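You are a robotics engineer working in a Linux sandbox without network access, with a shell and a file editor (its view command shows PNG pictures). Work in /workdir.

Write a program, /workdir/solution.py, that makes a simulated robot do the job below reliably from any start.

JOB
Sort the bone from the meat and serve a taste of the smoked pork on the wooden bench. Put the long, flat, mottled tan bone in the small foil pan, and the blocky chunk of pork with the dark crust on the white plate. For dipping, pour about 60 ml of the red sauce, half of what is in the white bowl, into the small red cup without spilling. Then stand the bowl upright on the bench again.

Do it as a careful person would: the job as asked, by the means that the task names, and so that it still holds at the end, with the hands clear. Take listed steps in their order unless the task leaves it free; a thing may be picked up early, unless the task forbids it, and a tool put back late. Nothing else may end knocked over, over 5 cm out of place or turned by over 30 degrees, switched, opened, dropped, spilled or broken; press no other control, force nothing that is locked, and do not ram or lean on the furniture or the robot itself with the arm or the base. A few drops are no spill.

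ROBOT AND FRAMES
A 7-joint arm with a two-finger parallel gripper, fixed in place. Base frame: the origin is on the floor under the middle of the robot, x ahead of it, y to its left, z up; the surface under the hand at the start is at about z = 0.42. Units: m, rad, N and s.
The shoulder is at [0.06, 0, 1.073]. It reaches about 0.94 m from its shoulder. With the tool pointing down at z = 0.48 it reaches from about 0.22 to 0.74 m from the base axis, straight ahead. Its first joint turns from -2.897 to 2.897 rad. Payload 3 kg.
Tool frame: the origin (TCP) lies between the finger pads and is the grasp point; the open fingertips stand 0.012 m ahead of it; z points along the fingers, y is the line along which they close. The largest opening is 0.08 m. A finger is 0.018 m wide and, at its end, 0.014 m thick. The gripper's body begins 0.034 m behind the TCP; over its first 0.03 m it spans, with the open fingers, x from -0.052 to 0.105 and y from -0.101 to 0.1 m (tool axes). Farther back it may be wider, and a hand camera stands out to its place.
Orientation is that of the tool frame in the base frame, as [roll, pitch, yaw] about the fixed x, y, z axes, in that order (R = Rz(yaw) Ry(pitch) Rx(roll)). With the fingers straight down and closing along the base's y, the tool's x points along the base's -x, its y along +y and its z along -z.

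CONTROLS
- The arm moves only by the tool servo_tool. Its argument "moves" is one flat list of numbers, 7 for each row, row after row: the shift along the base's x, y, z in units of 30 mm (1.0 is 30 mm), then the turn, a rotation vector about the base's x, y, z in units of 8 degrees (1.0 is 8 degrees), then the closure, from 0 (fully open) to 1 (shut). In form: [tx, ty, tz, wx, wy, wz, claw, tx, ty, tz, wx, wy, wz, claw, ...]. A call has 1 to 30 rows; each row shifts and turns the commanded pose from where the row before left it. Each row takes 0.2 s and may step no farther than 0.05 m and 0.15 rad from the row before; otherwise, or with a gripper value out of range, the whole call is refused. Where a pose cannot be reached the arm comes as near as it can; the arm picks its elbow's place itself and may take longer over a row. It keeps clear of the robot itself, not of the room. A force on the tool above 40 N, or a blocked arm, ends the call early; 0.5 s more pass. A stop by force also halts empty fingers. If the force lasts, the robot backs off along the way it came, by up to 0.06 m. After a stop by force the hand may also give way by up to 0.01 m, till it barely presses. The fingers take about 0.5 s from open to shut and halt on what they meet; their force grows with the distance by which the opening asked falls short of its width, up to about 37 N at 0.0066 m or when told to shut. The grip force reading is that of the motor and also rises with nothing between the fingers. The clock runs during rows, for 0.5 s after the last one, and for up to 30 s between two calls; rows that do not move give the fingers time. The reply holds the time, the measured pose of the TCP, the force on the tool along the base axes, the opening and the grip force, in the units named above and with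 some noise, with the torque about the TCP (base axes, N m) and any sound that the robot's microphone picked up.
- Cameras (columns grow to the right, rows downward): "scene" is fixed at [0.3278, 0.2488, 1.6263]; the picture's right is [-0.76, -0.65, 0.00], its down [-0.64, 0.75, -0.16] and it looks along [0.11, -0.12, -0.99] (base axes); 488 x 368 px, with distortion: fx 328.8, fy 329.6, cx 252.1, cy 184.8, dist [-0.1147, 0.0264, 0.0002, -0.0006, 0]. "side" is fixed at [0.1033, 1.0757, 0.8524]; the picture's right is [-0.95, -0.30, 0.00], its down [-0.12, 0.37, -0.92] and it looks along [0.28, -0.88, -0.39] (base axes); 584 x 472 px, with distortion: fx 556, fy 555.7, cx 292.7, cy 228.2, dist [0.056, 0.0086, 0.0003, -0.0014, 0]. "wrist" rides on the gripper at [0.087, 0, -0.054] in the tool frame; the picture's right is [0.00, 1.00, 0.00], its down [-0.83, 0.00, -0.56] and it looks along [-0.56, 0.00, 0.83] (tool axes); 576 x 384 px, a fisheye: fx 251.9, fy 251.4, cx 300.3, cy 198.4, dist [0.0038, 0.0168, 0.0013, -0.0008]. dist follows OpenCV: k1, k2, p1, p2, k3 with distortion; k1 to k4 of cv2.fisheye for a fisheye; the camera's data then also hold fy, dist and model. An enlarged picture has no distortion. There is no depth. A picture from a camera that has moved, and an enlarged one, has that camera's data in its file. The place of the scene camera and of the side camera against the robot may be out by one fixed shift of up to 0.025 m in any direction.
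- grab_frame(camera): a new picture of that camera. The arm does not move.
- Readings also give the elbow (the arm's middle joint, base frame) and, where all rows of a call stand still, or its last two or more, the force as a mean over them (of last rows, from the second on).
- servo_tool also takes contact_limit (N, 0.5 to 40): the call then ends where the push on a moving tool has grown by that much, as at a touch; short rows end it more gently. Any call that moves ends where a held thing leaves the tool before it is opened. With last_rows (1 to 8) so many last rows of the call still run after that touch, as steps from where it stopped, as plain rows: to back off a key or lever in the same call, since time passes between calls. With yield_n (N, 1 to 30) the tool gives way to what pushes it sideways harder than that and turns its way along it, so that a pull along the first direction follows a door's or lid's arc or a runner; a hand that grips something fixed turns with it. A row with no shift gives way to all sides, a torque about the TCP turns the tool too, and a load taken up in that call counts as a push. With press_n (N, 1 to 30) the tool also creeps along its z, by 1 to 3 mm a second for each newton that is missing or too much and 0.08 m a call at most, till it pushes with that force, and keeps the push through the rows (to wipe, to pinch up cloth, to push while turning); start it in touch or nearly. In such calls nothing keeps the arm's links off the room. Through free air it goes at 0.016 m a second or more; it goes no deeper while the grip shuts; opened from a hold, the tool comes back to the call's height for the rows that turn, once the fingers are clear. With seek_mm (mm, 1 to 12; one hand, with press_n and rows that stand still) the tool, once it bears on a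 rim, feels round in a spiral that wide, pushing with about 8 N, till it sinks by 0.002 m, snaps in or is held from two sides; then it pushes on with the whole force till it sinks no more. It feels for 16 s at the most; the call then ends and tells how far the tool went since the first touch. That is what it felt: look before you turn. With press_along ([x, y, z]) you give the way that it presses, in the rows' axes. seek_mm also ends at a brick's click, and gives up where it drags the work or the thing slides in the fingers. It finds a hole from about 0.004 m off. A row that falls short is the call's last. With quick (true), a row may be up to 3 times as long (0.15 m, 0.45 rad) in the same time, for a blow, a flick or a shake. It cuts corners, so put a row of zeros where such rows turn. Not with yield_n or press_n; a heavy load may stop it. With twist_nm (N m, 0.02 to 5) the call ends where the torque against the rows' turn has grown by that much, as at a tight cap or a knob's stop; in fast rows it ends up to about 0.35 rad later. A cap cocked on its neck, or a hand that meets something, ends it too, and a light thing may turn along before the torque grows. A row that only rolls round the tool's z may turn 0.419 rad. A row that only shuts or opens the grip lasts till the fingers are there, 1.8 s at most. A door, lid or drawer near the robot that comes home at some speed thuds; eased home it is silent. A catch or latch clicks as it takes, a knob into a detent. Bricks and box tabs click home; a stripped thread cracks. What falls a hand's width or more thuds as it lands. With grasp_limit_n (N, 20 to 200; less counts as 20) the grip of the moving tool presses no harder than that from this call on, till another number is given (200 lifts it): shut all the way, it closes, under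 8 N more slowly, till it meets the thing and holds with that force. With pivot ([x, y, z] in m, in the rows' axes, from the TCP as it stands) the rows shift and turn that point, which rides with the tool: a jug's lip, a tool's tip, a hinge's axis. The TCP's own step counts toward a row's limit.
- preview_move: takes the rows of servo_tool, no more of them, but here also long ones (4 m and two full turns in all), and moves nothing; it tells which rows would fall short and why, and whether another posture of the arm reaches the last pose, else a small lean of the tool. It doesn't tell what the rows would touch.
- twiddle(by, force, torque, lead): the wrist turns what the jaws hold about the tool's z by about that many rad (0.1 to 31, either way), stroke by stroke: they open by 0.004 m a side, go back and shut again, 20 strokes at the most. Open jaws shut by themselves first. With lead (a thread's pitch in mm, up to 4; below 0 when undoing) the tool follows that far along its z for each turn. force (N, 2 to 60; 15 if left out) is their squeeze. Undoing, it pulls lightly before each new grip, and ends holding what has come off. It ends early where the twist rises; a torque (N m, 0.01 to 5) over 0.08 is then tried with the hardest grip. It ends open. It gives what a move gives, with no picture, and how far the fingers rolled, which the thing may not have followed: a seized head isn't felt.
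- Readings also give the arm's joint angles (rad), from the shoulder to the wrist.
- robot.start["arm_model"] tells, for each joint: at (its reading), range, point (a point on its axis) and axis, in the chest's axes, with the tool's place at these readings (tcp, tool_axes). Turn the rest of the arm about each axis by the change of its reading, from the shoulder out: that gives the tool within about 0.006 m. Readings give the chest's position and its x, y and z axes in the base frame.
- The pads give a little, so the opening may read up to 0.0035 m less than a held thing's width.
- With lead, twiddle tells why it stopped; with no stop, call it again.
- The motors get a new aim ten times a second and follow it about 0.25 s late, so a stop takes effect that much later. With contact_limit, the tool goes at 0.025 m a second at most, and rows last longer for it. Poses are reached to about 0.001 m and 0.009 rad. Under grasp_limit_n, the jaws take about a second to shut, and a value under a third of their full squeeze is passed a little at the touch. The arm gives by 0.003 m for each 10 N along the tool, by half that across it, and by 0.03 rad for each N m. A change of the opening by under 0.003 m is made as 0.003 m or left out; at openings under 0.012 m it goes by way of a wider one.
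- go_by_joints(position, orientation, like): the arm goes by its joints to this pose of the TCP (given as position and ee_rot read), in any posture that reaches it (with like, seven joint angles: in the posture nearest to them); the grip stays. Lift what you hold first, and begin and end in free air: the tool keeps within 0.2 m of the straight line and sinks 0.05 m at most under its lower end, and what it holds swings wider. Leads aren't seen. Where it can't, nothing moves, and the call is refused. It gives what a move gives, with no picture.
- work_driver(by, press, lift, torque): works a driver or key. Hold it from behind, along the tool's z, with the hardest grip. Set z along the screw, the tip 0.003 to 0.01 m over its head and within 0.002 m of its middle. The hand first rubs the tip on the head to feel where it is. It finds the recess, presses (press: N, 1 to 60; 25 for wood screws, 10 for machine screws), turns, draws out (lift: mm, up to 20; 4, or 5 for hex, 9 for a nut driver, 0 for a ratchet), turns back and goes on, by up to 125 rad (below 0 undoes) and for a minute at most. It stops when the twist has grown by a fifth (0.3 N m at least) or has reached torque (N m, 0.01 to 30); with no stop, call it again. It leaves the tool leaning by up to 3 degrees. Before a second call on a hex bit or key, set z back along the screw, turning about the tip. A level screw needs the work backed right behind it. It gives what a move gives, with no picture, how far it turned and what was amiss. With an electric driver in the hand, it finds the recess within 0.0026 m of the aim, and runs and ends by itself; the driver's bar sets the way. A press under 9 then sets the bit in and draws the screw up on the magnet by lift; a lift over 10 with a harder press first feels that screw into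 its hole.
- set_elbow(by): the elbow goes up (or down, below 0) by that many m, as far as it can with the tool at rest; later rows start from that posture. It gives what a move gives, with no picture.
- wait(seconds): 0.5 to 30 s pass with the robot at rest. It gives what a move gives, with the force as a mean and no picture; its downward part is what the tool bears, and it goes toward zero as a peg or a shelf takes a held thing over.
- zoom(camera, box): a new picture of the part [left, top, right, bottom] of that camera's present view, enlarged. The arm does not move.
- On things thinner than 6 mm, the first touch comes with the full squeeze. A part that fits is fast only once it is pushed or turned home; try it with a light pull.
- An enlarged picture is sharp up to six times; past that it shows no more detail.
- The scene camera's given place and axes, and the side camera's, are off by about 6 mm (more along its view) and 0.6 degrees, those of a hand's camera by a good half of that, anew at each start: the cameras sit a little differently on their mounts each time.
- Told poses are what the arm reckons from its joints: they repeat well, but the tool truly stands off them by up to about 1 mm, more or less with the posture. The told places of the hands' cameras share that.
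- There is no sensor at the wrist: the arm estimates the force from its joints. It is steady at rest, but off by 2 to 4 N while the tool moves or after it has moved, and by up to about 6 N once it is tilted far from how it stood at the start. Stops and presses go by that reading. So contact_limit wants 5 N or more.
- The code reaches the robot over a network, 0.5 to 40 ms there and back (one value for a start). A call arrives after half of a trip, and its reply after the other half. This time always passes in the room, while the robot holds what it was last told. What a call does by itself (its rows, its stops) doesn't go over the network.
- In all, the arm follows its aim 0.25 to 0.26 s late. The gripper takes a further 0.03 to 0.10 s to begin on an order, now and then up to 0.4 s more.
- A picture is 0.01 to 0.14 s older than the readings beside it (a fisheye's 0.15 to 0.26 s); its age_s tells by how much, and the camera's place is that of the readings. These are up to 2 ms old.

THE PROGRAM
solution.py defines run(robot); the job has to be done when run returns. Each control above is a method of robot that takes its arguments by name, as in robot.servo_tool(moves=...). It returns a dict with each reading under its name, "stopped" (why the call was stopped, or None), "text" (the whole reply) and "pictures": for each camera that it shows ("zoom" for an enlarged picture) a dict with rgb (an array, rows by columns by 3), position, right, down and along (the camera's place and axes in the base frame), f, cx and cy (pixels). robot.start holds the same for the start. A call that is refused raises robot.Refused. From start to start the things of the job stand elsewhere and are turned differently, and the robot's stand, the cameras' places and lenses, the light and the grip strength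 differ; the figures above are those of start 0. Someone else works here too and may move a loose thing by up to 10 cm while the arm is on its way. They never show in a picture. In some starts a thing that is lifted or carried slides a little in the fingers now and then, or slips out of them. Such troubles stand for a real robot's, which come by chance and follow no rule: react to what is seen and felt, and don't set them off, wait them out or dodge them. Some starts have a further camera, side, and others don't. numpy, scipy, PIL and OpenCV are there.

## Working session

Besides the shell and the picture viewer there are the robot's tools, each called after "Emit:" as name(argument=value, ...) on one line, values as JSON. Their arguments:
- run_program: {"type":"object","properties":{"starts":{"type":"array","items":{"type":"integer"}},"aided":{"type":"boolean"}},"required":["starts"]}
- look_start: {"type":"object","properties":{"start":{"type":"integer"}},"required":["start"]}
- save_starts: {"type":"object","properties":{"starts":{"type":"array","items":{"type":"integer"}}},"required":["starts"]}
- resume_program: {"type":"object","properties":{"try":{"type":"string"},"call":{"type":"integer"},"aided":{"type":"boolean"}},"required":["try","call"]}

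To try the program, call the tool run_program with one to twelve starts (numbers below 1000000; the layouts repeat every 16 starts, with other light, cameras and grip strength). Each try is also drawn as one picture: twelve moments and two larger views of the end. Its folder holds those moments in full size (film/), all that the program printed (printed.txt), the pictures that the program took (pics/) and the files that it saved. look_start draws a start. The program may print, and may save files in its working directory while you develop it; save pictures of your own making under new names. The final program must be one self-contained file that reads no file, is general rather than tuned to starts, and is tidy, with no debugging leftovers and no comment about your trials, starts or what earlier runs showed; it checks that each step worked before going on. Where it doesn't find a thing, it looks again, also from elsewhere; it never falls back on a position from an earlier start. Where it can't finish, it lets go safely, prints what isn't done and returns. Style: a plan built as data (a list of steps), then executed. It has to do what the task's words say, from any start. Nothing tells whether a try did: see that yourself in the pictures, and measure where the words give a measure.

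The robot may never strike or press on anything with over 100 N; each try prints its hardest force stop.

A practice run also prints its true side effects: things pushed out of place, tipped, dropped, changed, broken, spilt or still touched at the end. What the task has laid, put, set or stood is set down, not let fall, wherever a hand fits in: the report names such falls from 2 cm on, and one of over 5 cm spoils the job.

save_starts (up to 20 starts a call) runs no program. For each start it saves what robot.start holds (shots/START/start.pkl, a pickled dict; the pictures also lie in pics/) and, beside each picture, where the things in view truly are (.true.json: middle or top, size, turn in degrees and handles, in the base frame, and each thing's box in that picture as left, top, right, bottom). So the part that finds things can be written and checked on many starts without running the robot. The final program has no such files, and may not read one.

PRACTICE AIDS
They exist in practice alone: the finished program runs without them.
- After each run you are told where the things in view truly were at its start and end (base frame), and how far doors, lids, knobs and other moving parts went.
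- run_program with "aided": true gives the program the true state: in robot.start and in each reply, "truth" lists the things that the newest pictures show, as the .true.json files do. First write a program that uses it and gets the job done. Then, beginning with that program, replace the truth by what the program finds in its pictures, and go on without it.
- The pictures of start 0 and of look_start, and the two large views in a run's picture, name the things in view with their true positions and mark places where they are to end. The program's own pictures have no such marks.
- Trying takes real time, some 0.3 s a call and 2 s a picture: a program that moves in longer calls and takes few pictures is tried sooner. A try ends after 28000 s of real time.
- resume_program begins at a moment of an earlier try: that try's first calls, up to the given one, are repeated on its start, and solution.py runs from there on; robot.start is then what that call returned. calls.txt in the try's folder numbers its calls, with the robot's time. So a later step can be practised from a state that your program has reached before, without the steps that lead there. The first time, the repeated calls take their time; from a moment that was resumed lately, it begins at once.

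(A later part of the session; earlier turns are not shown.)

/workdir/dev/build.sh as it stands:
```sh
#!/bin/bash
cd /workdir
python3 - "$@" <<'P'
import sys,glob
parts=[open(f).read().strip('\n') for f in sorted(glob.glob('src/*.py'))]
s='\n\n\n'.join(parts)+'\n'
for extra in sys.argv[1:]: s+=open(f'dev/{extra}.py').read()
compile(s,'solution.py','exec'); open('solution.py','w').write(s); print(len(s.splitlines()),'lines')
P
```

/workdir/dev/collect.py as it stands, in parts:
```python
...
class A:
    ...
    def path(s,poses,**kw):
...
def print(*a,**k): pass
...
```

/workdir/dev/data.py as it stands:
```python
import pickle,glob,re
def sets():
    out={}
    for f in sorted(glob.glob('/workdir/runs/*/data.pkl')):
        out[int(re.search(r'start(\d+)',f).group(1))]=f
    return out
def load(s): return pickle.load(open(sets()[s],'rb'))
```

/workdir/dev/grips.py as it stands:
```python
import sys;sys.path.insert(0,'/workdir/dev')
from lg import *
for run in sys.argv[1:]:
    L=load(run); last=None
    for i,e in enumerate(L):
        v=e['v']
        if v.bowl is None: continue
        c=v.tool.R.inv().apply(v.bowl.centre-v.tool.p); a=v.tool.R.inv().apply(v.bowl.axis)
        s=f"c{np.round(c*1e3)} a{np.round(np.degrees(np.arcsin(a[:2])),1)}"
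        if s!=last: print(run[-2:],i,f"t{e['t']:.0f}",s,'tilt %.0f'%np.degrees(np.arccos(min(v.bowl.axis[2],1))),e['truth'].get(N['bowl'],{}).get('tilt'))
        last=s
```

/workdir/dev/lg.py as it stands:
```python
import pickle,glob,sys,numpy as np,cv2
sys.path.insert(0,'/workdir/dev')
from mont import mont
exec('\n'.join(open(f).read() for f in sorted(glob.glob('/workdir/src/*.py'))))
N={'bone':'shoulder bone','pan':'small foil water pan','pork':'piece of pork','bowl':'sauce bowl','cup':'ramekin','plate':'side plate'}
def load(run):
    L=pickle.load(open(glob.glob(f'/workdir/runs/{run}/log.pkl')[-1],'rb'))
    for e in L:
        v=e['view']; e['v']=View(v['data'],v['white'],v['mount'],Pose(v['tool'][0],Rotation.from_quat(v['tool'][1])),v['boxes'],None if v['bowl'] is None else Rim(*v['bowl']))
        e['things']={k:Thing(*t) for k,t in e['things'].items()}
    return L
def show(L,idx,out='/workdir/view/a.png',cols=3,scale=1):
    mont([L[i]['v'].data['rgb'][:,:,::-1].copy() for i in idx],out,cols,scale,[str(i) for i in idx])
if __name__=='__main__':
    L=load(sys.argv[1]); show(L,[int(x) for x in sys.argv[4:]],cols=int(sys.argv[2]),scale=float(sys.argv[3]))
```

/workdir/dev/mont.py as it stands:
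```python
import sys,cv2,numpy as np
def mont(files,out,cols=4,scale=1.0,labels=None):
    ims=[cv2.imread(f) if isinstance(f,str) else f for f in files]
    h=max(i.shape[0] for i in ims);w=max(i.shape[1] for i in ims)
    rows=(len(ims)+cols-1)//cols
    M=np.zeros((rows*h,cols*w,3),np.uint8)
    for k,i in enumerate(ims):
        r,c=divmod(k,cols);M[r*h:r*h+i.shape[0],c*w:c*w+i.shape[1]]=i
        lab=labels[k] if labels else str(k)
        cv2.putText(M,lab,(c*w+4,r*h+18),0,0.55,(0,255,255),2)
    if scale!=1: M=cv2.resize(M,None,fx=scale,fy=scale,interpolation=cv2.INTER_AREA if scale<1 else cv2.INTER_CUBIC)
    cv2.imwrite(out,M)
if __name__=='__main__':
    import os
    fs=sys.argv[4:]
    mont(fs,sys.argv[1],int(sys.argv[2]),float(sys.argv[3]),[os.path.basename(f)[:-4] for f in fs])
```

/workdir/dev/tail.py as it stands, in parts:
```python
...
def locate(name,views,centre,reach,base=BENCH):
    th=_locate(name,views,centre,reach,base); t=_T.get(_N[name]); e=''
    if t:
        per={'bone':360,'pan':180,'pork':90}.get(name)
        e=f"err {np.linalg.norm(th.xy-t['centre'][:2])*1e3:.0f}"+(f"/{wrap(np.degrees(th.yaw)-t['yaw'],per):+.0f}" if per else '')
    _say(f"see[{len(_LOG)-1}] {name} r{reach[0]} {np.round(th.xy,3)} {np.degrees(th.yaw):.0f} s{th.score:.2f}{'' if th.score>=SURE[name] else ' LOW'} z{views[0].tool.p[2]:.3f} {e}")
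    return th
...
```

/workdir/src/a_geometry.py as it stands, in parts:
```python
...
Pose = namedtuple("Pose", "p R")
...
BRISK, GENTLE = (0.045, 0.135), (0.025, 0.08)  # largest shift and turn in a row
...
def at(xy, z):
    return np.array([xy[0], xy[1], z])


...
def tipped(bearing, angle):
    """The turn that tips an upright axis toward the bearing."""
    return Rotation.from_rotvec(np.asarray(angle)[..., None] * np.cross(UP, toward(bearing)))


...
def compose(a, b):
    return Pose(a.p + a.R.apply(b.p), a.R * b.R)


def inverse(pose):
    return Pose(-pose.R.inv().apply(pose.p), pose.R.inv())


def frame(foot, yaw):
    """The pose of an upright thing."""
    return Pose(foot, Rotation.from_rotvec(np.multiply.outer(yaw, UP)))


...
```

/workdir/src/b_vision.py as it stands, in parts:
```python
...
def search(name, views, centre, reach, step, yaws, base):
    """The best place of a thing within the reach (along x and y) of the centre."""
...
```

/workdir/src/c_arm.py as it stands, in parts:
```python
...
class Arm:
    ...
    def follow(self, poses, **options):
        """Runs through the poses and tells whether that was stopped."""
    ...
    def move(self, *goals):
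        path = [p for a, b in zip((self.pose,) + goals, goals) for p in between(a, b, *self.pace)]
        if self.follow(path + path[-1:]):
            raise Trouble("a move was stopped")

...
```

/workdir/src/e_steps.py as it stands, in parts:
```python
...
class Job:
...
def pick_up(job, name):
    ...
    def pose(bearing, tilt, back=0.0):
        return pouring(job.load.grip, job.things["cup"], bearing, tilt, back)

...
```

View /workdir/runs/013_start36/film.png

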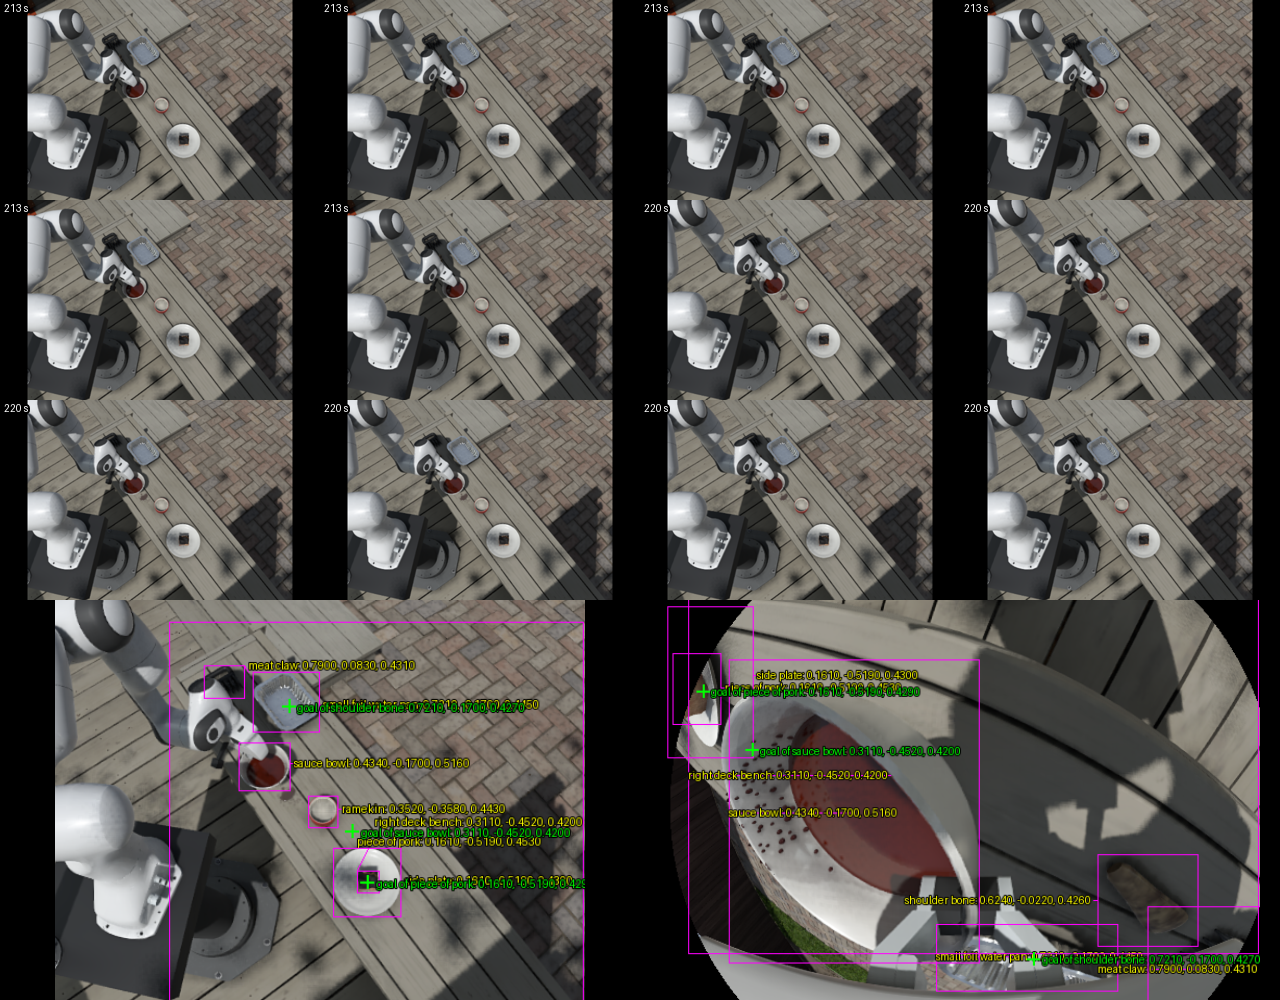

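```bash
cd /workdir && cat > dev/exp_replay.py <<'E'


def run(robot):
    arm=Arm(robot); arm.claw=1.0; arm.pace=GENTLE
    grip=Pose(np.array(GP),Rotation.from_quat(GQ))
    def rep(tag):
        o=robot.grab_frame(camera='wrist'); t=[t for t in o['truth'] if t['name']=='sauce bowl']
        if t: print(tag,arm.state['t'],np.round(arm.pose.R.inv().apply(t[0]['centre']-arm.pose.p)*1e3),t[0]['tilt'],arm.gap,arm.state['finger_force'])
        return t
    t=rep('start')
    if SHOW: print(t)
    foot=compose(arm.pose,grip).p; lip=compose(arm.pose,grip).R.apply([1.,0,0]); b=np.arctan2(lip[1],lip[0])
    def at_(z): 
        f=frame(at(foot,z),b); return compose(Pose(f.p,tipped(b,np.radians(TILT))*f.R),inverse(grip))
    if LIMIT: arm.follow([arm.pose]*4,grasp_limit_n=LIMIT); rep('limit')
    if TILT: arm.move(at_(foot[2]+.005)); rep('tilt')
    arm.pace=PACE; arm.move(at_(.497)); rep('up')
GP=[0.0032730026281495017, -0.04926518960347094, 0.06184186762659555];GQ=[-0.7221125474812434, 0.674328503008617, -0.1134861266138682, -0.10466822758835512];B=-2.182129569481217
PACE=(0.025,0.08);LIMIT=20;TILT=0;SHOW=1
E
dev/build.sh exp_replay
```

```text
1198 lines
```

Emit:
resume_program(try="009_start36", call=138, aided=true)

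```text
start 36: the program crashed; ended at 217 s after 4 calls; force stops 0; side effects: spilled 15 ml or g; something was spilt; picture: runs/014_start36/film.png
truly, at the start (base frame, m): shoulder bone middle [0.609, -0.038, 0.426], turned 41.0 degrees; small foil water pan middle [0.721, -0.17, 0.445], turned -135.0 degrees; piece of pork middle [0.545, -0.289, 0.447], turned -82.0 degrees; side plate middle [0.161, -0.519, 0.43], turned -63.0 degrees; sauce bowl middle [0.436, -0.175, 0.451], turned 55.0 degrees; ramekin middle [0.352, -0.358, 0.443], turned 47.0 degrees; right deck bench top [0.311, -0.452, 0.42], turned -135.0 degrees; meat claw middle [0.79, 0.083, 0.431], turned -135.0 degrees
truly, at the end (base frame, m): shoulder bone middle [0.624, -0.022, 0.426], turned 28.0 degrees; small foil water pan middle [0.721, -0.17, 0.445], turned -135.0 degrees; piece of pork middle [0.161, -0.519, 0.453], turned -169.0 degrees; side plate middle [0.161, -0.519, 0.43], turned -63.0 degrees; sauce bowl middle [0.436, -0.172, 0.451], turned 52.0 degrees; ramekin middle [0.352, -0.358, 0.443], turned 47.0 degrees; right deck bench top [0.311, -0.452, 0.42], turned -135.0 degrees; meat claw middle [0.79, 0.083, 0.431], turned -135.0 degrees
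start 214.1 [  3. -58.  35.] 5 0.0037 32.9
[{'name': 'sauce bowl', 'centre': [0.435, -0.17, 0.468], 'size': [0.15, 0.146, 0.061], 'yaw': 52.0, 'tilt': 5, 'foot_top_z': [0.431, 0.506]}]
limit 215.4 [  3. -58.  35.] 5 0.004 19.8
Traceback (most recent call last):
  File "solution.py", line 1196, in run
    arm.pace=PACE; arm.move(at_(.497)); rep('up')
                   ~~~~~~~~^^^^^^^^^^^
  File "solution.py", line 539, in move
    raise Trouble("a move was stopped")
<run_path>.Trouble: a move was stopped
```

```bash
cd /workdir && sed -i 's/^PACE=.*/PACE=(0.025,0.08);LIMIT=0;TILT=-12;SHOW=0/' dev/exp_replay.py && dev/build.sh exp_replay
```

```text
1198 lines
```

Emit:
resume_program(try="009_start36", call=138, aided=true)

```text
start 36: the program ran to its end; ended at 218 s after 5 calls; force stops 0; side effects: spilled 11 ml or g; sauce bowl is still touched; something was spilt; picture: runs/015_start36/film.png
truly, at the start (base frame, m): shoulder bone middle [0.609, -0.038, 0.426], turned 41.0 degrees; small foil water pan middle [0.721, -0.17, 0.445], turned -135.0 degrees; piece of pork middle [0.545, -0.289, 0.447], turned -82.0 degrees; side plate middle [0.161, -0.519, 0.43], turned -63.0 degrees; sauce bowl middle [0.436, -0.175, 0.451], turned 55.0 degrees; ramekin middle [0.352, -0.358, 0.443], turned 47.0 degrees; right deck bench top [0.311, -0.452, 0.42], turned -135.0 degrees; meat claw middle [0.79, 0.083, 0.431], turned -135.0 degrees
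truly, at the end (base frame, m): shoulder bone middle [0.624, -0.022, 0.426], turned 28.0 degrees; small foil water pan middle [0.721, -0.17, 0.445], turned -135.0 degrees; piece of pork middle [0.161, -0.519, 0.453], turned -169.0 degrees; side plate middle [0.161, -0.519, 0.43], turned -63.0 degrees; sauce bowl middle [0.436, -0.166, 0.518], turned 52.0 degrees; ramekin middle [0.352, -0.358, 0.443], turned 47.0 degrees; right deck bench top [0.311, -0.452, 0.42], turned -135.0 degrees; meat claw middle [0.79, 0.083, 0.431], turned -135.0 degrees
start 214.1 [  3. -58.  35.] 5 0.0037 32.9
tilt 216.0 [  3. -58.  35.] 12 0.0037 32.9
up 217.6 [  3. -58.  43.] 12 0.0037 32.8
```

```bash
cd /workdir && sed -i 's/^PACE=.*/PACE=(0.025,0.08);LIMIT=0;TILT=12;SHOW=0/' dev/exp_replay.py && dev/build.sh exp_replay
```

```text
1198 lines
```

Emit:
resume_program(try="009_start36", call=138, aided=true)

```text
start 36: the program ran to its end; ended at 217 s after 5 calls; force stops 0; side effects: spilled 33 ml or g; sauce bowl is still touched; something was spilt; picture: runs/016_start36/film.png
truly, at the start (base frame, m): shoulder bone middle [0.609, -0.038, 0.426], turned 41.0 degrees; small foil water pan middle [0.721, -0.17, 0.445], turned -135.0 degrees; piece of pork middle [0.545, -0.289, 0.447], turned -82.0 degrees; side plate middle [0.161, -0.519, 0.43], turned -63.0 degrees; sauce bowl middle [0.436, -0.175, 0.451], turned 55.0 degrees; ramekin middle [0.352, -0.358, 0.443], turned 47.0 degrees; right deck bench top [0.311, -0.452, 0.42], turned -135.0 degrees; meat claw middle [0.79, 0.083, 0.431], turned -135.0 degrees
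truly, at the end (base frame, m): shoulder bone middle [0.624, -0.022, 0.426], turned 28.0 degrees; small foil water pan middle [0.721, -0.17, 0.445], turned -135.0 degrees; piece of pork middle [0.161, -0.519, 0.453], turned -169.0 degrees; side plate middle [0.161, -0.519, 0.43], turned -63.0 degrees; sauce bowl middle [0.433, -0.173, 0.519], turned 52.0 degrees; ramekin middle [0.352, -0.358, 0.443], turned 47.0 degrees; right deck bench top [0.311, -0.452, 0.42], turned -135.0 degrees; meat claw middle [0.79, 0.083, 0.431], turned -135.0 degrees
start 214.1 [  3. -58.  35.] 5 0.0037 32.9
tilt 215.4 [  3. -58.  35.] 12 0.0037 32.9
up 217.0 [  3. -58.  40.] 12 0.0037 32.8
```

```bash
cd /workdir && python3 dev/grips.py 009_start36 | head -40; sed -i 's/^PACE=.*/PACE=(0.004,0.02);LIMIT=0;TILT=0;SHOW=0/' dev/exp_replay.py && dev/build.sh exp_replay
```

```text
36 54 t214 c[  0. -71.   2.] a[ -0. -14.] tilt 1 5
36 55 t220 c[  5. -68.   4.] a[  1.3 -17.7] tilt 25 25
36 59 t224 c[  4. -67.  10.] a[  1.4 -17.7] tilt 30 30
36 60 t226 c[  4. -67.  11.] a[  1.  -17.4] tilt 33 33
36 61 t228 c[  4. -68.  11.] a[  1.1 -17.3] tilt 35 35
36 62 t230 c[  4. -68.  11.] a[  1.1 -17.5] tilt 37 37
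36 69 t256 c[  4. -67.  11.] a[  1.3 -17.7] tilt 36 36
36 70 t259 c[  5. -68.  11.] a[  1.1 -17.4] tilt 39 39
36 71 t261 c[  4. -67.  11.] a[  1.1 -17.4] tilt 41 41
36 72 t264 c[  4. -67.  11.] a[  1.2 -17.4] tilt 44 44
36 73 t279 c[  4. -68.  11.] a[  1.1 -17.4] tilt 0 0
1198 lines
```

Emit:
resume_program(try="009_start36", call=138, aided=true)

```text
start 36: the program ran to its end; ended at 219 s after 3 calls; force stops 0; side effects: sauce bowl is still touched; something was spilt; picture: runs/017_start36/film.png
truly, at the start (base frame, m): shoulder bone middle [0.609, -0.038, 0.426], turned 41.0 degrees; small foil water pan middle [0.721, -0.17, 0.445], turned -135.0 degrees; piece of pork middle [0.545, -0.289, 0.447], turned -82.0 degrees; side plate middle [0.161, -0.519, 0.43], turned -63.0 degrees; sauce bowl middle [0.436, -0.175, 0.451], turned 55.0 degrees; ramekin middle [0.352, -0.358, 0.443], turned 47.0 degrees; right deck bench top [0.311, -0.452, 0.42], turned -135.0 degrees; meat claw middle [0.79, 0.083, 0.431], turned -135.0 degrees
truly, at the end (base frame, m): shoulder bone middle [0.624, -0.022, 0.426], turned 28.0 degrees; small foil water pan middle [0.721, -0.17, 0.445], turned -135.0 degrees; piece of pork middle [0.161, -0.519, 0.453], turned -169.0 degrees; side plate middle [0.161, -0.519, 0.43], turned -63.0 degrees; sauce bowl middle [0.435, -0.17, 0.518], turned 53.0 degrees; ramekin middle [0.352, -0.358, 0.443], turned 47.0 degrees; right deck bench top [0.311, -0.452, 0.42], turned -135.0 degrees; meat claw middle [0.79, 0.083, 0.431], turned -135.0 degrees
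start 214.1 [  3. -58.  35.] 5 0.0037 32.9
up 218.8 [  3. -58.  43.] 1 0.0037 32.9
```

```bash
cd /workdir && sed -i 's/^PACE=.*/PACE=(0.003,0.02);LIMIT=0;TILT=0;SHOW=0/' dev/exp_replay.py && dev/build.sh exp_replay
```

```text
1198 lines
```

Emit:
resume_program(try="009_start36", call=138, aided=true)

```text
start 36: the program ran to its end; ended at 220 s after 3 calls; force stops 0; side effects: sauce bowl is still touched; picture: runs/018_start36/film.png
truly, at the start (base frame, m): shoulder bone middle [0.609, -0.038, 0.426], turned 41.0 degrees; small foil water pan middle [0.721, -0.17, 0.445], turned -135.0 degrees; piece of pork middle [0.545, -0.289, 0.447], turned -82.0 degrees; side plate middle [0.161, -0.519, 0.43], turned -63.0 degrees; sauce bowl middle [0.436, -0.175, 0.451], turned 55.0 degrees; ramekin middle [0.352, -0.358, 0.443], turned 47.0 degrees; right deck bench top [0.311, -0.452, 0.42], turned -135.0 degrees; meat claw middle [0.79, 0.083, 0.431], turned -135.0 degrees
truly, at the end (base frame, m): shoulder bone middle [0.624, -0.022, 0.426], turned 28.0 degrees; small foil water pan middle [0.721, -0.17, 0.445], turned -135.0 degrees; piece of pork middle [0.161, -0.519, 0.453], turned -169.0 degrees; side plate middle [0.161, -0.519, 0.43], turned -63.0 degrees; sauce bowl middle [0.434, -0.17, 0.518], turned 52.0 degrees; ramekin middle [0.352, -0.358, 0.443], turned 47.0 degrees; right deck bench top [0.311, -0.452, 0.42], turned -135.0 degrees; meat claw middle [0.79, 0.083, 0.431], turned -135.0 degrees
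start 214.1 [  3. -58.  35.] 5 0.0037 32.9
up 220.2 [  3. -59.  43.] 0 0.0037 32.9
```

```bash
cd /workdir && for s in 32 33 34 35 36 37; do echo "=== $s"; awk '/== pick_up \(.bone/{f=1} /== put_down|== pick_up \(.pork/{f=0} f' runs/009_start$s/log.txt | grep -v "see\[" | grep -A3 -E "n(1[2-9]|2[0-9]) p\[[^]]*, 0\.4[2-5]|TROUBLE|preview" | cut -c1-150 | head -16; done
```

```text
=== 32
   #26 t51.7 n21 p[0.3225, 0.2049, 0.4359] e[-3.14, -0.004, -3.105] F[0.0, -2.7, 1.8] gap0.0659 0.0  []
   #28 t54.7 n6 p[0.3226, 0.2049, 0.4359] e[-3.14, -0.002, -3.105] F[0.0, -2.7, 2.0] gap0.0331 34.1  []
   #29 t56.0 n4 p[0.3224, 0.2051, 0.5179] e[-3.14, -0.004, -3.105] F[0.3, -2.2, -0.3] gap0.0331 34.9  []
=== 33
   #29 t54.6 n21 p[0.3597, 0.1486, 0.436] e[-3.14, -0.006, -1.047] F[-1.2, 1.3, 1.9] gap0.0659 0.0  []
   #31 t67.1 n6 p[0.3616, 0.1497, 0.4454] e[3.126, -0.003, -1.041] F[-0.5, 1.8, 26.1] gap0.0241 44.1  []
   #32 t68.5 n4 p[0.3599, 0.1482, 0.5183] e[3.141, -0.002, -1.039] F[-0.2, 1.4, 1.1] gap0.0 33.3  []
  68.5 TROUBLE the bone slipped out of the fingers
  69.5 == pick_up ('bone',)
   #34 t74.2 n21 p[0.352, 0.1623, 0.6094] e[3.139, 0.0, -2.637] F[-0.1, 1.9, 0.7] gap0.0 34.2  []
   #37 t79.4 n19 p[0.3791, 0.1597, 0.514] e[-3.136, 0.0, -1.049] F[-0.4, 1.1, 0.7] gap0.0 34.0  []
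--
   #44 t88.8 n21 p[0.384, 0.158, 0.4365] e[-3.138, -0.002, -1.049] F[0.0, 2.7, 0.7] gap0.0659 0.2  []
   #46 t90.9 n4 p[0.3838, 0.1567, 0.5139] e[3.138, 0.0, -1.047] F[0.1, 1.6, 0.2] gap0.0659 0.1  []
  90.9 TROUBLE the bone has moved
  91.9 == pick_up ('bone',)
   #48 t96.8 n22 p[0.4111, 0.1745, 0.6107] e[3.14, -0.004, -2.68] F[-0.7, 1.1, 0.9] gap0.0659 0.0  []
   #50 t99.0 n4 p[0.3699, 0.1765, 0.6097] e[3.14, 0.003, -2.623] F[0.2, 0.8, 0.9] gap0.0659 0.0  []
--
   #60 t113.1 n21 p[0.384, 0.1578, 0.4345] e[3.138, 0.004, -1.047] F[-0.1, 1.1, 1.3] gap0.0659 0.0  []
=== 34
   #30 t53.6 n21 p[0.3553, 0.3297, 0.436] e[-3.14, 0.002, 3.105] F[-1.1, -0.2, 4.0] gap0.0661 0.1  []
   #32 t56.5 n6 p[0.3553, 0.3298, 0.436] e[-3.14, 0.004, 3.105] F[-0.9, -0.1, 4.0] gap0.0331 35.8  []
   #33 t57.8 n4 p[0.3552, 0.3297, 0.5185] e[-3.138, 0.002, 3.105] F[-0.3, -1.2, 1.5] gap0.0331 35.8  []
=== 35
   #30 t54.6 n20 p[0.4633, 0.3141, 0.4395] e[-3.066, -0.154, -2.869] F[0.3, 1.6, 0.4] gap0.066 0.0  []
   #32 t57.9 n6 p[0.4657, 0.3175, 0.4461] e[-3.072, -0.139, -2.868] F[0.3, 2.8, 13.1] gap0.0 32.6  []
   #33 t60.8 n4 p[0.4652, 0.317, 0.4464] e[-3.072, -0.139, -2.868] F[0.1, -0.6, -1.4] gap0.066 0.0  []
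   #34 t62.1 n4 p[0.4599, 0.3112, 0.5074] e[-3.068, -0.157, -2.869] F[0.6, 0.2, -0.3] gap0.066 0.0  []
  62.1 TROUBLE the fingers did not close on the bone
  63.1 == pick_up ('bone',)
   #36 t65.2 n8 p[0.4598, 0.314, 0.61] e[-3.137, -0.005, -2.482] F[0.2, 1.4, 0.4] gap0.066 0.0  []
   #38 t68.4 n9 p[0.6605, 0.3043, 0.6104] e[3.136, 0.0, -2.67] F[2.1, 0.1, 0.3] gap0.066 0.1  []
--
   #47 t81.3 n20 p[0.4637, 0.3156, 0.4401] e[-3.072, -0.15, -2.937] F[0.4, 0.8, 0.4] gap0.066 0.0  []
   #49 t83.8 n6 p[0.4668, 0.318, 0.4442] e[-3.074, -0.142, -2.937] F[0.7, 1.0, 3.5] gap0.0211 0.2 stopped in row 4: the force on the tool passed its l
   #50 t85.2 n4 p[0.4665, 0.3177, 0.5257] e[-3.074, -0.14, -2.937] F[-0.4, 0.4, -0.7] gap0.0 32.3  []
  85.2 TROUBLE the bone slipped out of the fingers
  86.2 == pick_up ('bone',)
   #52 t88.5 n9 p[0.4615, 0.3169, 0.6103] e[-3.138, -0.002, -2.477] F[0.5, 0.3, 0.2] gap0.0 32.1  []
   #54 t91.6 n9 p[0.6617, 0.3049, 0.6097] e[3.14, 0.0, -2.669] F[-0.3, 0.3, -0.4] gap0.0 32.3  []
=== 36
   #28 t55.7 n20 p[0.5901, -0.053, 0.4386] e[-3.07, 0.003, -2.412] F[-1.1, 0.4, 0.4] gap0.066 0.2  []
   #30 t58.5 n6 p[0.5922, -0.0539, 0.4461] e[-3.06, 0.007, -2.417] F[-0.8, -2.1, 5.1] gap0.018 21.6 stopped in row 4: the force on the tool passed its
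   #31 t59.5 n4 p[0.5897, -0.0535, 0.5157] e[-3.066, 0.005, -2.414] F[-2.1, -2.6, -1.2] gap0.0002 0.1 stopped in row 3: the held thing left the tool; 
  59.5 TROUBLE a move was stopped
  60.5 == pick_up ('bone',)
   #33 t63.6 n13 p[0.5995, -0.0458, 0.6098] e[-3.14, 0.004, 3.06] F[-0.5, -3.3, -1.3] gap0.0002 0.1  []
   #35 t66.5 n8 p[0.7183, -0.1709, 0.6099] e[3.14, -0.007, 2.887] F[-2.1, -0.3, -1.8] gap0.0002 0.1  []
--
   #42 t77.9 n21 p[0.5908, -0.0452, 0.4389] e[-3.072, 0.003, -2.484] F[-1.3, -2.8, -1.0] gap0.0662 0.0  []
   #44 t81.1 n6 p[0.5931, -0.0454, 0.444] e[-3.058, 0.002, -2.487] F[-3.9, -3.8, 11.8] gap0.0191 32.7  []
   #45 t82.1 n4 p[0.5898, -0.0454, 0.5087] e[-3.068, 0.0, -2.482] F[-2.2, -2.5, -3.2] gap0.0 23.9 stopped in row 3: the held thing left the tool; the 
  82.1 TROUBLE a move was stopped
  83.2 == pick_up ('bone',)
   #47 t86.1 n12 p[0.6058, -0.033, 0.6106] e[3.138, 0.002, 3.082] F[-2.1, -0.4, -2.4] gap0.0 23.6  []
   #49 t89.0 n8 p[0.7178, -0.1713, 0.6098] e[-3.138, 0.004, 2.89] F[-1.7, -1.7, -1.7] gap0.0 23.1  []
--
=== 37
   #30 t56.1 n20 p[0.4439, 0.2728, 0.4379] e[-3.075, 0.005, -1.538] F[-0.5, 1.0, 1.6] gap0.0659 0.0  []
   #32 t68.5 n6 p[0.4467, 0.2751, 0.4465] e[-3.056, 0.01, -1.534] F[-2.1, 0.5, 21.0] gap0.0176 31.8  []
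   #33 t69.8 n4 p[0.4434, 0.2731, 0.5192] e[-3.072, 0.005, -1.536] F[-0.5, -0.1, 1.5] gap0.0 25.5  []
  69.8 TROUBLE the bone slipped out of the fingers
  70.8 == pick_up ('bone',)
   #35 t74.2 n14 p[0.4441, 0.2877, 0.6103] e[-3.14, 0.0, -2.501] F[-0.3, 1.5, 1.2] gap0.0 24.9  []
   #37 t77.3 n9 p[0.6011, 0.4111, 0.6107] e[3.136, 0.0, -2.491] F[-0.8, 0.8, 0.5] gap0.0 24.7  []
--
   #46 t92.1 n20 p[0.4701, 0.2951, 0.4378] e[-3.07, -0.005, -1.33] F[-0.2, 0.3, 1.7] gap0.0659 0.0  []
   #48 t94.7 n6 p[0.4698, 0.2949, 0.4376] e[-3.07, -0.007, -1.321] F[-0.6, 0.9, 0.8] gap0.0392 31.3  []
   #49 t96.1 n4 p[0.4699, 0.2951, 0.5197] e[-3.07, -0.007, -1.321] F[-0.9, 1.9, 0.8] gap0.0392 31.5  []
```

```bash
cd /workdir && python3 dev/ev3.py; sed -n 205,222p runs/009_start33/log.txt | cut -c1-170;  sed -n 186,205p runs/009_start33/log.txt | grep see | cut -c1-170
```

```text
16 bone: tw -36 tilt  0 off -20 crowd 0.000 claw 999 sl  85 -> tw  31 tilt  0 off  0 z  5 drop  3 | pork: tw  40 tilt  0 off   0 crowd 0.000 claw 999 sl  74 -> tw   0 tiltnan off  0 z  9 drop -0 | bowl tw -11 pour 0.000  -70 e0.33 0.3s
17 bone: tw  92 tilt  0 off -20 crowd 0.000 claw 102 sl  84 -> tw  62 tilt  0 off  0 z  5 drop  3 | pork: tw  22 tiltnan off   0 crowd 0.000 claw 519 sl  41 -> tw  -0 tilt  0 off  0 z  9 drop -0 | bowl tw -10 pour 0.000  -70 e0.41 0.3s
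18 bone: tw -48 tilt  0 off -20 crowd 0.006 claw 999 sl  83 -> tw  62 tilt  0 off  0 z  5 drop  3 | pork: tw -29 tiltnan off   0 crowd 0.000 claw 999 sl  82 -> tw   0 tiltnan off  0 z  9 drop -0 | bowl tw  12 pour 0.000   70 e0.44 0.3s
19 bone: tw -23 tilt  9 off  -3 crowd 0.014 claw 999 sl  63 -> tw  59 tilt  9 off  0 z 20 drop 10 | pork: tw -41 tilt  0 off   0 crowd 0.000 claw 999 sl  49 -> tw  -0 tiltnan off  0 z  9 drop -0 | bowl tw -10 pour 0.000  -70 e0.46 0.3s
20 bone: tw  46 tilt  4 off -20 crowd 0.002 claw 999 sl  56 -> tw  62 tilt  0 off 10 z 19 drop 17 | pork: tw  39 tiltnan off   0 crowd 0.000 claw 999 sl  58 -> tw  -0 tilt  0 off  0 z  9 drop -0 | bowl tw -10 pour 0.000  -70 e0.46 0.3s
21 bone: tw  58 tilt  4 off -20 crowd 0.014 claw 999 sl  77 -> tw  -1 tilt  5 off 10 z 20 drop 12 | pork: tw  49 tilt  0 off   0 crowd 0.000 claw 999 sl  58 -> tw   0 tilt  0 off  0 z  9 drop -0 | bowl tw  12 pour 0.000   70 e0.50 0.2s
22 bone: tw -56 tilt  0 off -20 crowd 0.000 claw 999 sl  56 -> tw  52 tilt  5 off 10 z 18 drop 12 | pork: tw -25 tilt  0 off   0 crowd 0.000 claw 999 sl  50 -> tw  -0 tiltnan off  0 z  9 drop -0 | bowl tw -10 pour 0.001  -90 e0.28 0.2s
23 bone: tw -25 tilt  0 off -20 crowd 0.000 claw 999 sl  33 -> tw  33 tilt  5 off 22 z 19 drop  1 | pork: tw -28 tilt  0 off   0 crowd 0.000 claw 999 sl  51 -> tw   0 tiltnan off  0 z  9 drop -0 | bowl tw   9 pour 0.000   70 e0.35 0.3s
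24 bone: tw -54 tilt  9 off -17 crowd 0.029 claw 999 sl  68 -> tw  52 tilt  0 off 10 z 12 drop 10 | pork: tw  34 tilt  0 off   0 crowd 0.000 claw 999 sl  40 -> tw  -0 tilt  0 off  0 z  9 drop -0 | bowl tw  -9 pour 0.000  -70 e0.34 0.3s
25 bone: tw -35 tilt  9 off -17 crowd 0.029 claw 999 sl  91 -> tw  51 tiltnan off  0 z 14 drop 12 | pork: tw  43 tilt  0 off   0 crowd 0.000 claw 999 sl  52 -> tw   0 tilt  0 off  0 z  9 drop -0 | bowl tw -10 pour 0.000  -70 e0.43 0.3s
26 bone: tw -50 tilt  4 off -20 crowd 0.014 claw 999 sl  72 -> tw  62 tilt  0 off  0 z  6 drop  4 | pork: tw  70 tilt  0 off   0 crowd 0.000 claw 999 sl  60 -> tw   0 tiltnan off  0 z  9 drop -0 | bowl tw -10 pour 0.000  -70 e0.38 0.3s
27 bone: tw -42 tiltnan off -20 crowd 0.000 claw 120 sl  88 -> tw -31 tilt  0 off  0 z  4 drop  2 | pork: tw  36 tilt  0 off   0 crowd 0.000 claw 247 sl  65 -> tw  -0 tilt  0 off  0 z  9 drop -0 | bowl tw -10 pour 0.000  -70 e0.39 0.3s
28 bone: tw -79 tilt  4 off -10 crowd 0.002 claw 112 sl  81 -> tw -20 tiltnan off  0 z  6 drop  4 | pork: tw  19 tiltnan off   0 crowd 0.000 claw 306 sl  53 -> tw   0 tiltnan off  0 z  9 drop -0 | bowl tw -28 pour 0.000  -70 e0.45 0.3s
29 bone: tw  36 tilt  4 off -20 crowd 0.002 claw  93 sl  52 -> tw  72 tiltnan off  0 z  6 drop  4 | pork: tw   2 tiltnan off   0 crowd 0.000 claw 566 sl   3 -> tw   0 tilt  0 off  0 z  9 drop -0 | bowl tw -11 pour 0.000  -70 e0.52 0.2s
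30 bone: tw -55 tilt  0 off -20 crowd 0.000 claw 999 sl  56 -> tw  61 tilt  5 off  0 z 11 drop  6 | pork: tw  47 tilt  0 off   0 crowd 0.000 claw 999 sl  71 -> tw   0 tilt  0 off  0 z  9 drop -0 | bowl tw  11 pour 0.000   70 e0.52 0.3s
31 bone: tw -75 tilt  0 off -20 crowd 0.000 claw  21 sl  88 -> tw  72 tilt  0 off  0 z  7 drop  5 | pork: tw -36 tilt  0 off   0 crowd 0.000 claw 266 sl  42 -> tw   0 tilt  0 off  0 z  9 drop -0 | bowl tw -12 pour 0.000  -70 e0.42 0.3s
 298.7 see[75] cup r0.12 [ 0.363 -0.279] 0 s0.39 LOW z0.551 err 1
   #194 t302.2 n14 p[0.3633, -0.2803, 0.6097] e[-2.824, -0.009, 2.285] F[0.1, 3.0, -2.7] gap0.0058 43.9  []
 302.2 see[76] cup r0.12 [ 0.363 -0.281] 0 s0.89 z0.610 err 1
   #197 t307.9 n25 p[0.4378, -0.1162, 0.5511] e[3.016, 0.002, 2.744] F[0.4, 0.3, -2.1] gap0.0058 44.0  []
 307.9 see[77] cup r0.12 [ 0.362 -0.281] 0 s0.29 LOW z0.551 err 2
   #199 t311.4 n14 p[0.3629, -0.2802, 0.61] e[-2.827, -0.011, 2.29] F[0.5, 1.5, -2.9] gap0.0058 43.7  []
 311.4 see[78] cup r0.12 [ 0.362 -0.281] 0 s0.89 z0.610 err 2
 311.4 TROUBLE the cup is not where it was at each look
   #202 t313.5 n2 p[0.363, -0.2802, 0.61] e[-2.827, -0.011, 2.29] F[0.4, 1.4, -2.8] gap0.0058 43.7  []
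   #203 t317.6 n18 p[0.4657, -0.0346, 0.5411] e[-2.827, -0.014, 2.894] F[0.7, 0.8, -2.1] gap0.0058 43.9  []
 317.6 rim[79] bowl [ 0.4478 -0.0986  0.5565] moved [-0.3 -0.4 -1.2] tilt 0.3 (was 0.2) q0.77 ([0.449, -0.1, 0.526], 1)
 317.6 rim[79] bowl [ 0.4478 -0.0986  0.5565] moved [ 0. -0. -0.] tilt 0.3 (was 0.3) q0.77 ([0.449, -0.1, 0.526], 1)
 317.6 rim[79] bowl [ 0.4479 -0.0986  0.5566] moved [ 0.1 -0.   0.1] tilt 0.3 (was 0.3) q0.77 ([0.449, -0.1, 0.526], 1)
   #205 t319.2 n2 p[0.4658, -0.0339, 0.543] e[-2.829, -0.009, 2.894] F[0.5, 1.0, -2.5] gap0.0058 44.1  []
   #207 t324.2 n22 p[0.4662, -0.0327, 0.4654] e[-2.821, -0.008, 2.894] F[0.3, 2.5, -0.1] gap0.0058 43.6 stopped in row 22: the force on the tool changed by as much as was
   #208 t326.4 n7 p[0.4659, -0.0337, 0.4657] e[-2.826, -0.007, 2.894] F[1.2, 1.5, 0.5] gap0.0403 0.0  []
   #209 t327.7 n4 p[0.4704, -0.0172, 0.519] e[-2.826, -0.007, 2.894] F[0.9, 1.0, 0.0] gap0.0403 0.1  []
 327.7 == take_bowl ()
 261.8 see[67] cup r0.12 [ 0.362 -0.281] 0 s0.31 LOW z0.551 err 2
 265.3 see[68] cup r0.12 [ 0.362 -0.281] 0 s0.88 z0.610 err 2
 271.1 see[69] cup r0.12 [ 0.362 -0.281] 0 s0.27 LOW z0.551 err 2
 274.5 see[70] cup r0.12 [ 0.363 -0.281] 0 s0.88 z0.610 err 1
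 280.3 see[71] cup r0.12 [ 0.362 -0.28 ] 0 s0.31 LOW z0.550 err 2
 283.7 see[72] cup r0.12 [ 0.364 -0.281] 0 s0.88 z0.610 err 1
 289.5 see[73] cup r0.12 [ 0.362 -0.28 ] 0 s0.33 LOW z0.551 err 2
 292.9 see[74] cup r0.12 [ 0.363 -0.281] 0 s0.89 z0.610 err 1
 298.7 see[75] cup r0.12 [ 0.363 -0.279] 0 s0.39 LOW z0.551 err 1/workdir/dev/ev3.py:21: RuntimeWarning: invalid value encountered in arccos
  o.append(f"{n}: tw{d(heading_of(g)-azimuth(g.p)):4.0f} tilt{d(np.arccos(-g.R.apply(UP)[2])):3.0f} off{grip.p[0]*1e3:4.0f} crowd {crowding(oth,hp):.3f} claw{min(cd,.999)*1e3:4.0f} sl{slack(g)*1e3:4.0f} -> tw{d(heading_of(p)-azimuth(p.p)):4.0f} tilt{d(np.arccos(w.R.apply(UP)[2])):3.0f} off{np.linalg.norm(w.p[:2]-th[dish].xy)*1e3:3.0f} z{(w.p[2]-BENCH)*1e3:3.0f} drop{-lift_needed([th[dish]],b,0)*1e3:3.0f} |")
```

```bash
cd /workdir && sed -n 25,38p runs/009_start33/log.txt | cut -c1-150; python3 - <<'E'
import sys;sys.path.insert(0,'dev')
from lg import *
ims=[]
for r in ('009_start33','009_start32','009_start36','009_start37'):
    L=load(r)
    idx=[i for i,e in enumerate(L) if 'bone' in e['step'] and 'pick' in e['step'] and e['v'].tool.p[2]<.445][:1]
    for i in idx: ims.append(L[i]['v'].data['rgb'][:,:,::-1].copy())
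mont(ims,'view/a.png',2,1.2,['33','32','36','37'])
E
```

```text
  35.2 == pick_up ('bone',)
   #19 t40.1 n20 p[0.3497, 0.1687, 0.6102] e[-3.138, -0.003, -2.615] F[-0.4, 0.0, 1.2] gap0.0799 0.0  []
  40.1 see[10] bone r0.12 [0.346 0.168] 298 s0.84 z0.610 err 4/-1
   #22 t45.3 n19 p[0.3557, 0.1499, 0.5139] e[3.135, 0.003, -1.086] F[-1.2, 1.1, 1.0] gap0.0799 0.1  []
  45.3 see[11] bone r0.12 [0.35  0.166] 300 s0.79 z0.514 err 2/+1
   #25 t47.1 n2 p[0.36, 0.1486, 0.514] e[-3.14, 0.004, -1.047] F[-0.1, 1.8, 0.9] gap0.0799 0.1  []
  47.1 see[12] bone r0.12 [0.35  0.166] 300 s0.79 z0.514 err 2/+1
  47.1 see[13] bone r0.03 [0.35  0.166] 300 s0.78 z0.514 err 2/+1
   #28 t49.9 n2 p[0.3599, 0.1485, 0.514] e[-3.14, 0.004, -1.047] F[-0.2, 1.7, 0.8] gap0.0659 0.0  []
   #29 t54.6 n21 p[0.3597, 0.1486, 0.436] e[-3.14, -0.006, -1.047] F[-1.2, 1.3, 1.9] gap0.0659 0.0  []
  54.6 see[14] bone r0.05 [0.352 0.162] 300 s0.51 z0.436 err 6/+1
   #31 t67.1 n6 p[0.3616, 0.1497, 0.4454] e[3.126, -0.003, -1.041] F[-0.5, 1.8, 26.1] gap0.0241 44.1  []
   #32 t68.5 n4 p[0.3599, 0.1482, 0.5183] e[3.141, -0.002, -1.039] F[-0.2, 1.4, 1.1] gap0.0 33.3  []
  68.5 TROUBLE the bone slipped out of the fingers
```

View /workdir/view/a.png

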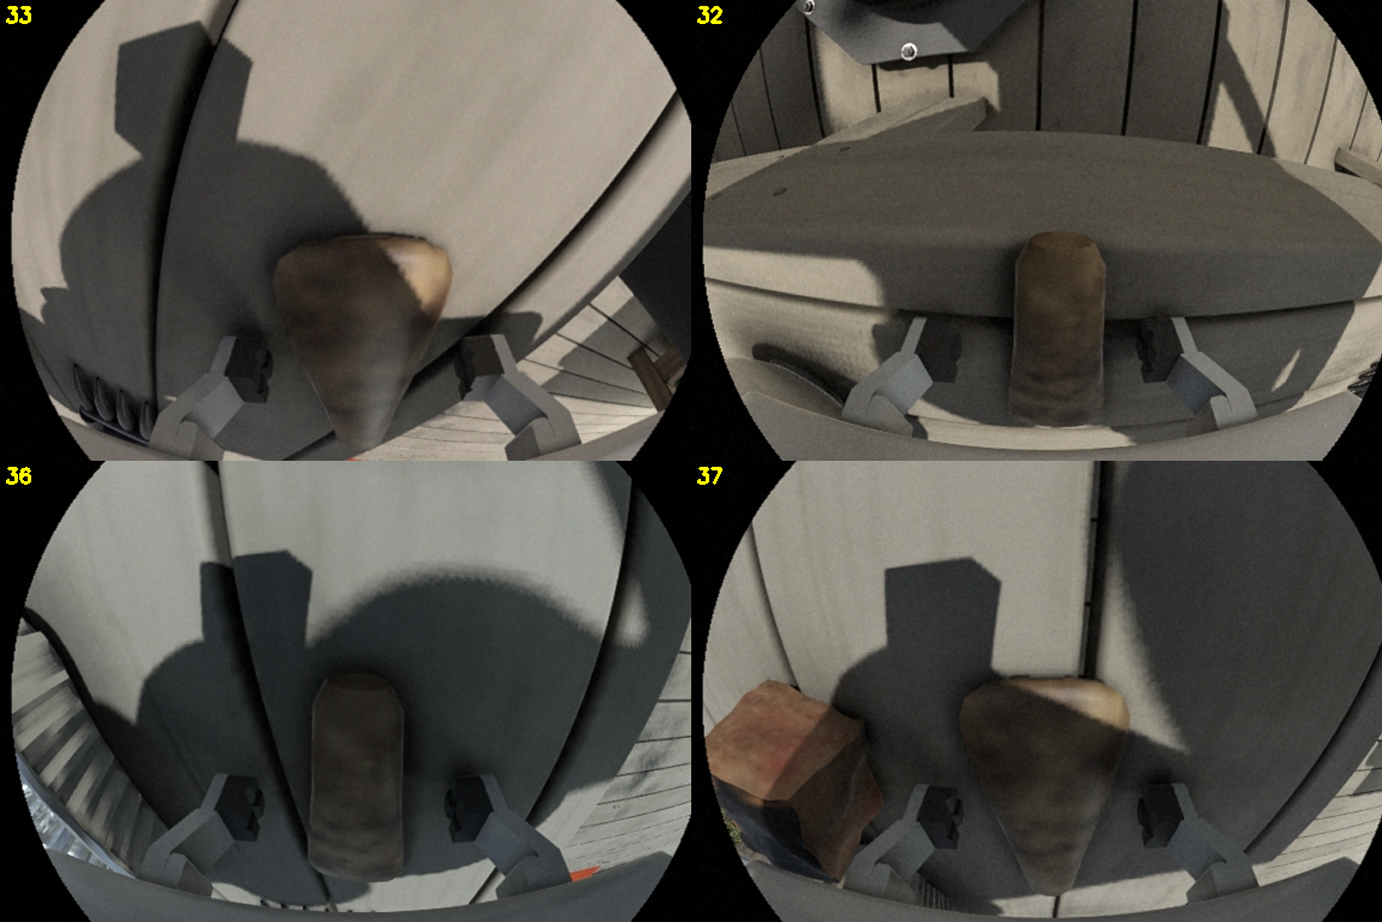

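```bash
cd /workdir && python3 - <<'E'
import sys;sys.path.insert(0,'dev')
from lg import *
import glob
for r in sorted(glob.glob('runs/00[5-9]*/log.pkl')):
    r=r.split('/')[1]
    try: L=load(r)
    except Exception as e: print(r,e); continue
    out=[]
    for i,e in enumerate(L):
        n='bone' if "pick_up('bone" in e['step'] else 'pork' if "pick_up('pork" in e['step'] else 'bowl' if 'take_bowl' in e['step'] else None
        if n and e['v'].tool.p[2]<.47 and e['v'].bowl is None:
            p=e['things'][n]; v=e['v']
            here=search(n,[v],p.xy,(0.006,0.006),0.002,np.array([p.yaw]),p.base); there=locate(n,[v],p.xy,(.05,.05),p.base)
            t=e['truth'][N[n]]
            out.append(f"{n} {here.score:.2f}/{there.score:.2f} d{np.linalg.norm(there.xy-p.xy)*1e3:.0f} true{np.linalg.norm(t['centre'][:2]-p.xy)*1e3:.0f}")
    print(r,' | '.join(out))
E
```

```text
007_start0 bone 0.55/0.54 d2 true6 | pork 0.43/0.40 d1 true5 | bowl 0.56/0.44 d1 true2
008_start18 bowl 0.12/0.10 d1 true2
008_start19 bowl 0.35/0.30 d2 true1
009_start32 bone 0.55/0.54 d3 true8 | pork 0.40/0.37 d1 true4 | bowl 0.41/0.32 d1 true2
009_start33 bone 0.52/0.51 d4 true2 | bone 0.50/0.44 d37 true3 | bone 0.50/0.43 d38 true3 | bone 0.50/0.44 d38 true3 | bone 0.50/0.45 d37 true3 | pork 0.50/0.50 d5 true3 | bowl 0.28/0.22 d5 true2 | bowl 0.13/0.10 d5 true2
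009_start34 bone 0.59/0.58 d4 true7 | pork 0.31/0.32 d1 true4 | bowl 0.35/0.30 d2 true2
009_start35 bone 0.77/0.76 d3 true1 | bone 0.79/0.77 d1 true0 | bone 0.81/0.80 d1 true1 | bone 0.86/0.84 d2 true2 | pork 0.64/0.55 d1 true3 | pork 0.59/0.53 d1 true4 | bowl 0.32/0.25 d1 true2
009_start36 bone 0.57/0.56 d4 true7 | bone 0.56/0.55 d2 true4 | bone 0.57/0.56 d2 true4 | bone 0.56/0.56 d3 true8 | bone 0.57/0.56 d2 true4 | pork 0.28/0.28 d2 true2 | bowl 0.33/0.29 d1 true3
009_start37 bone 0.69/0.67 d4 true1 | bone 0.60/0.59 d2 true1 | pork 0.38/0.36 d2 true4 | bowl 0.15/0.13 d6 true1
```

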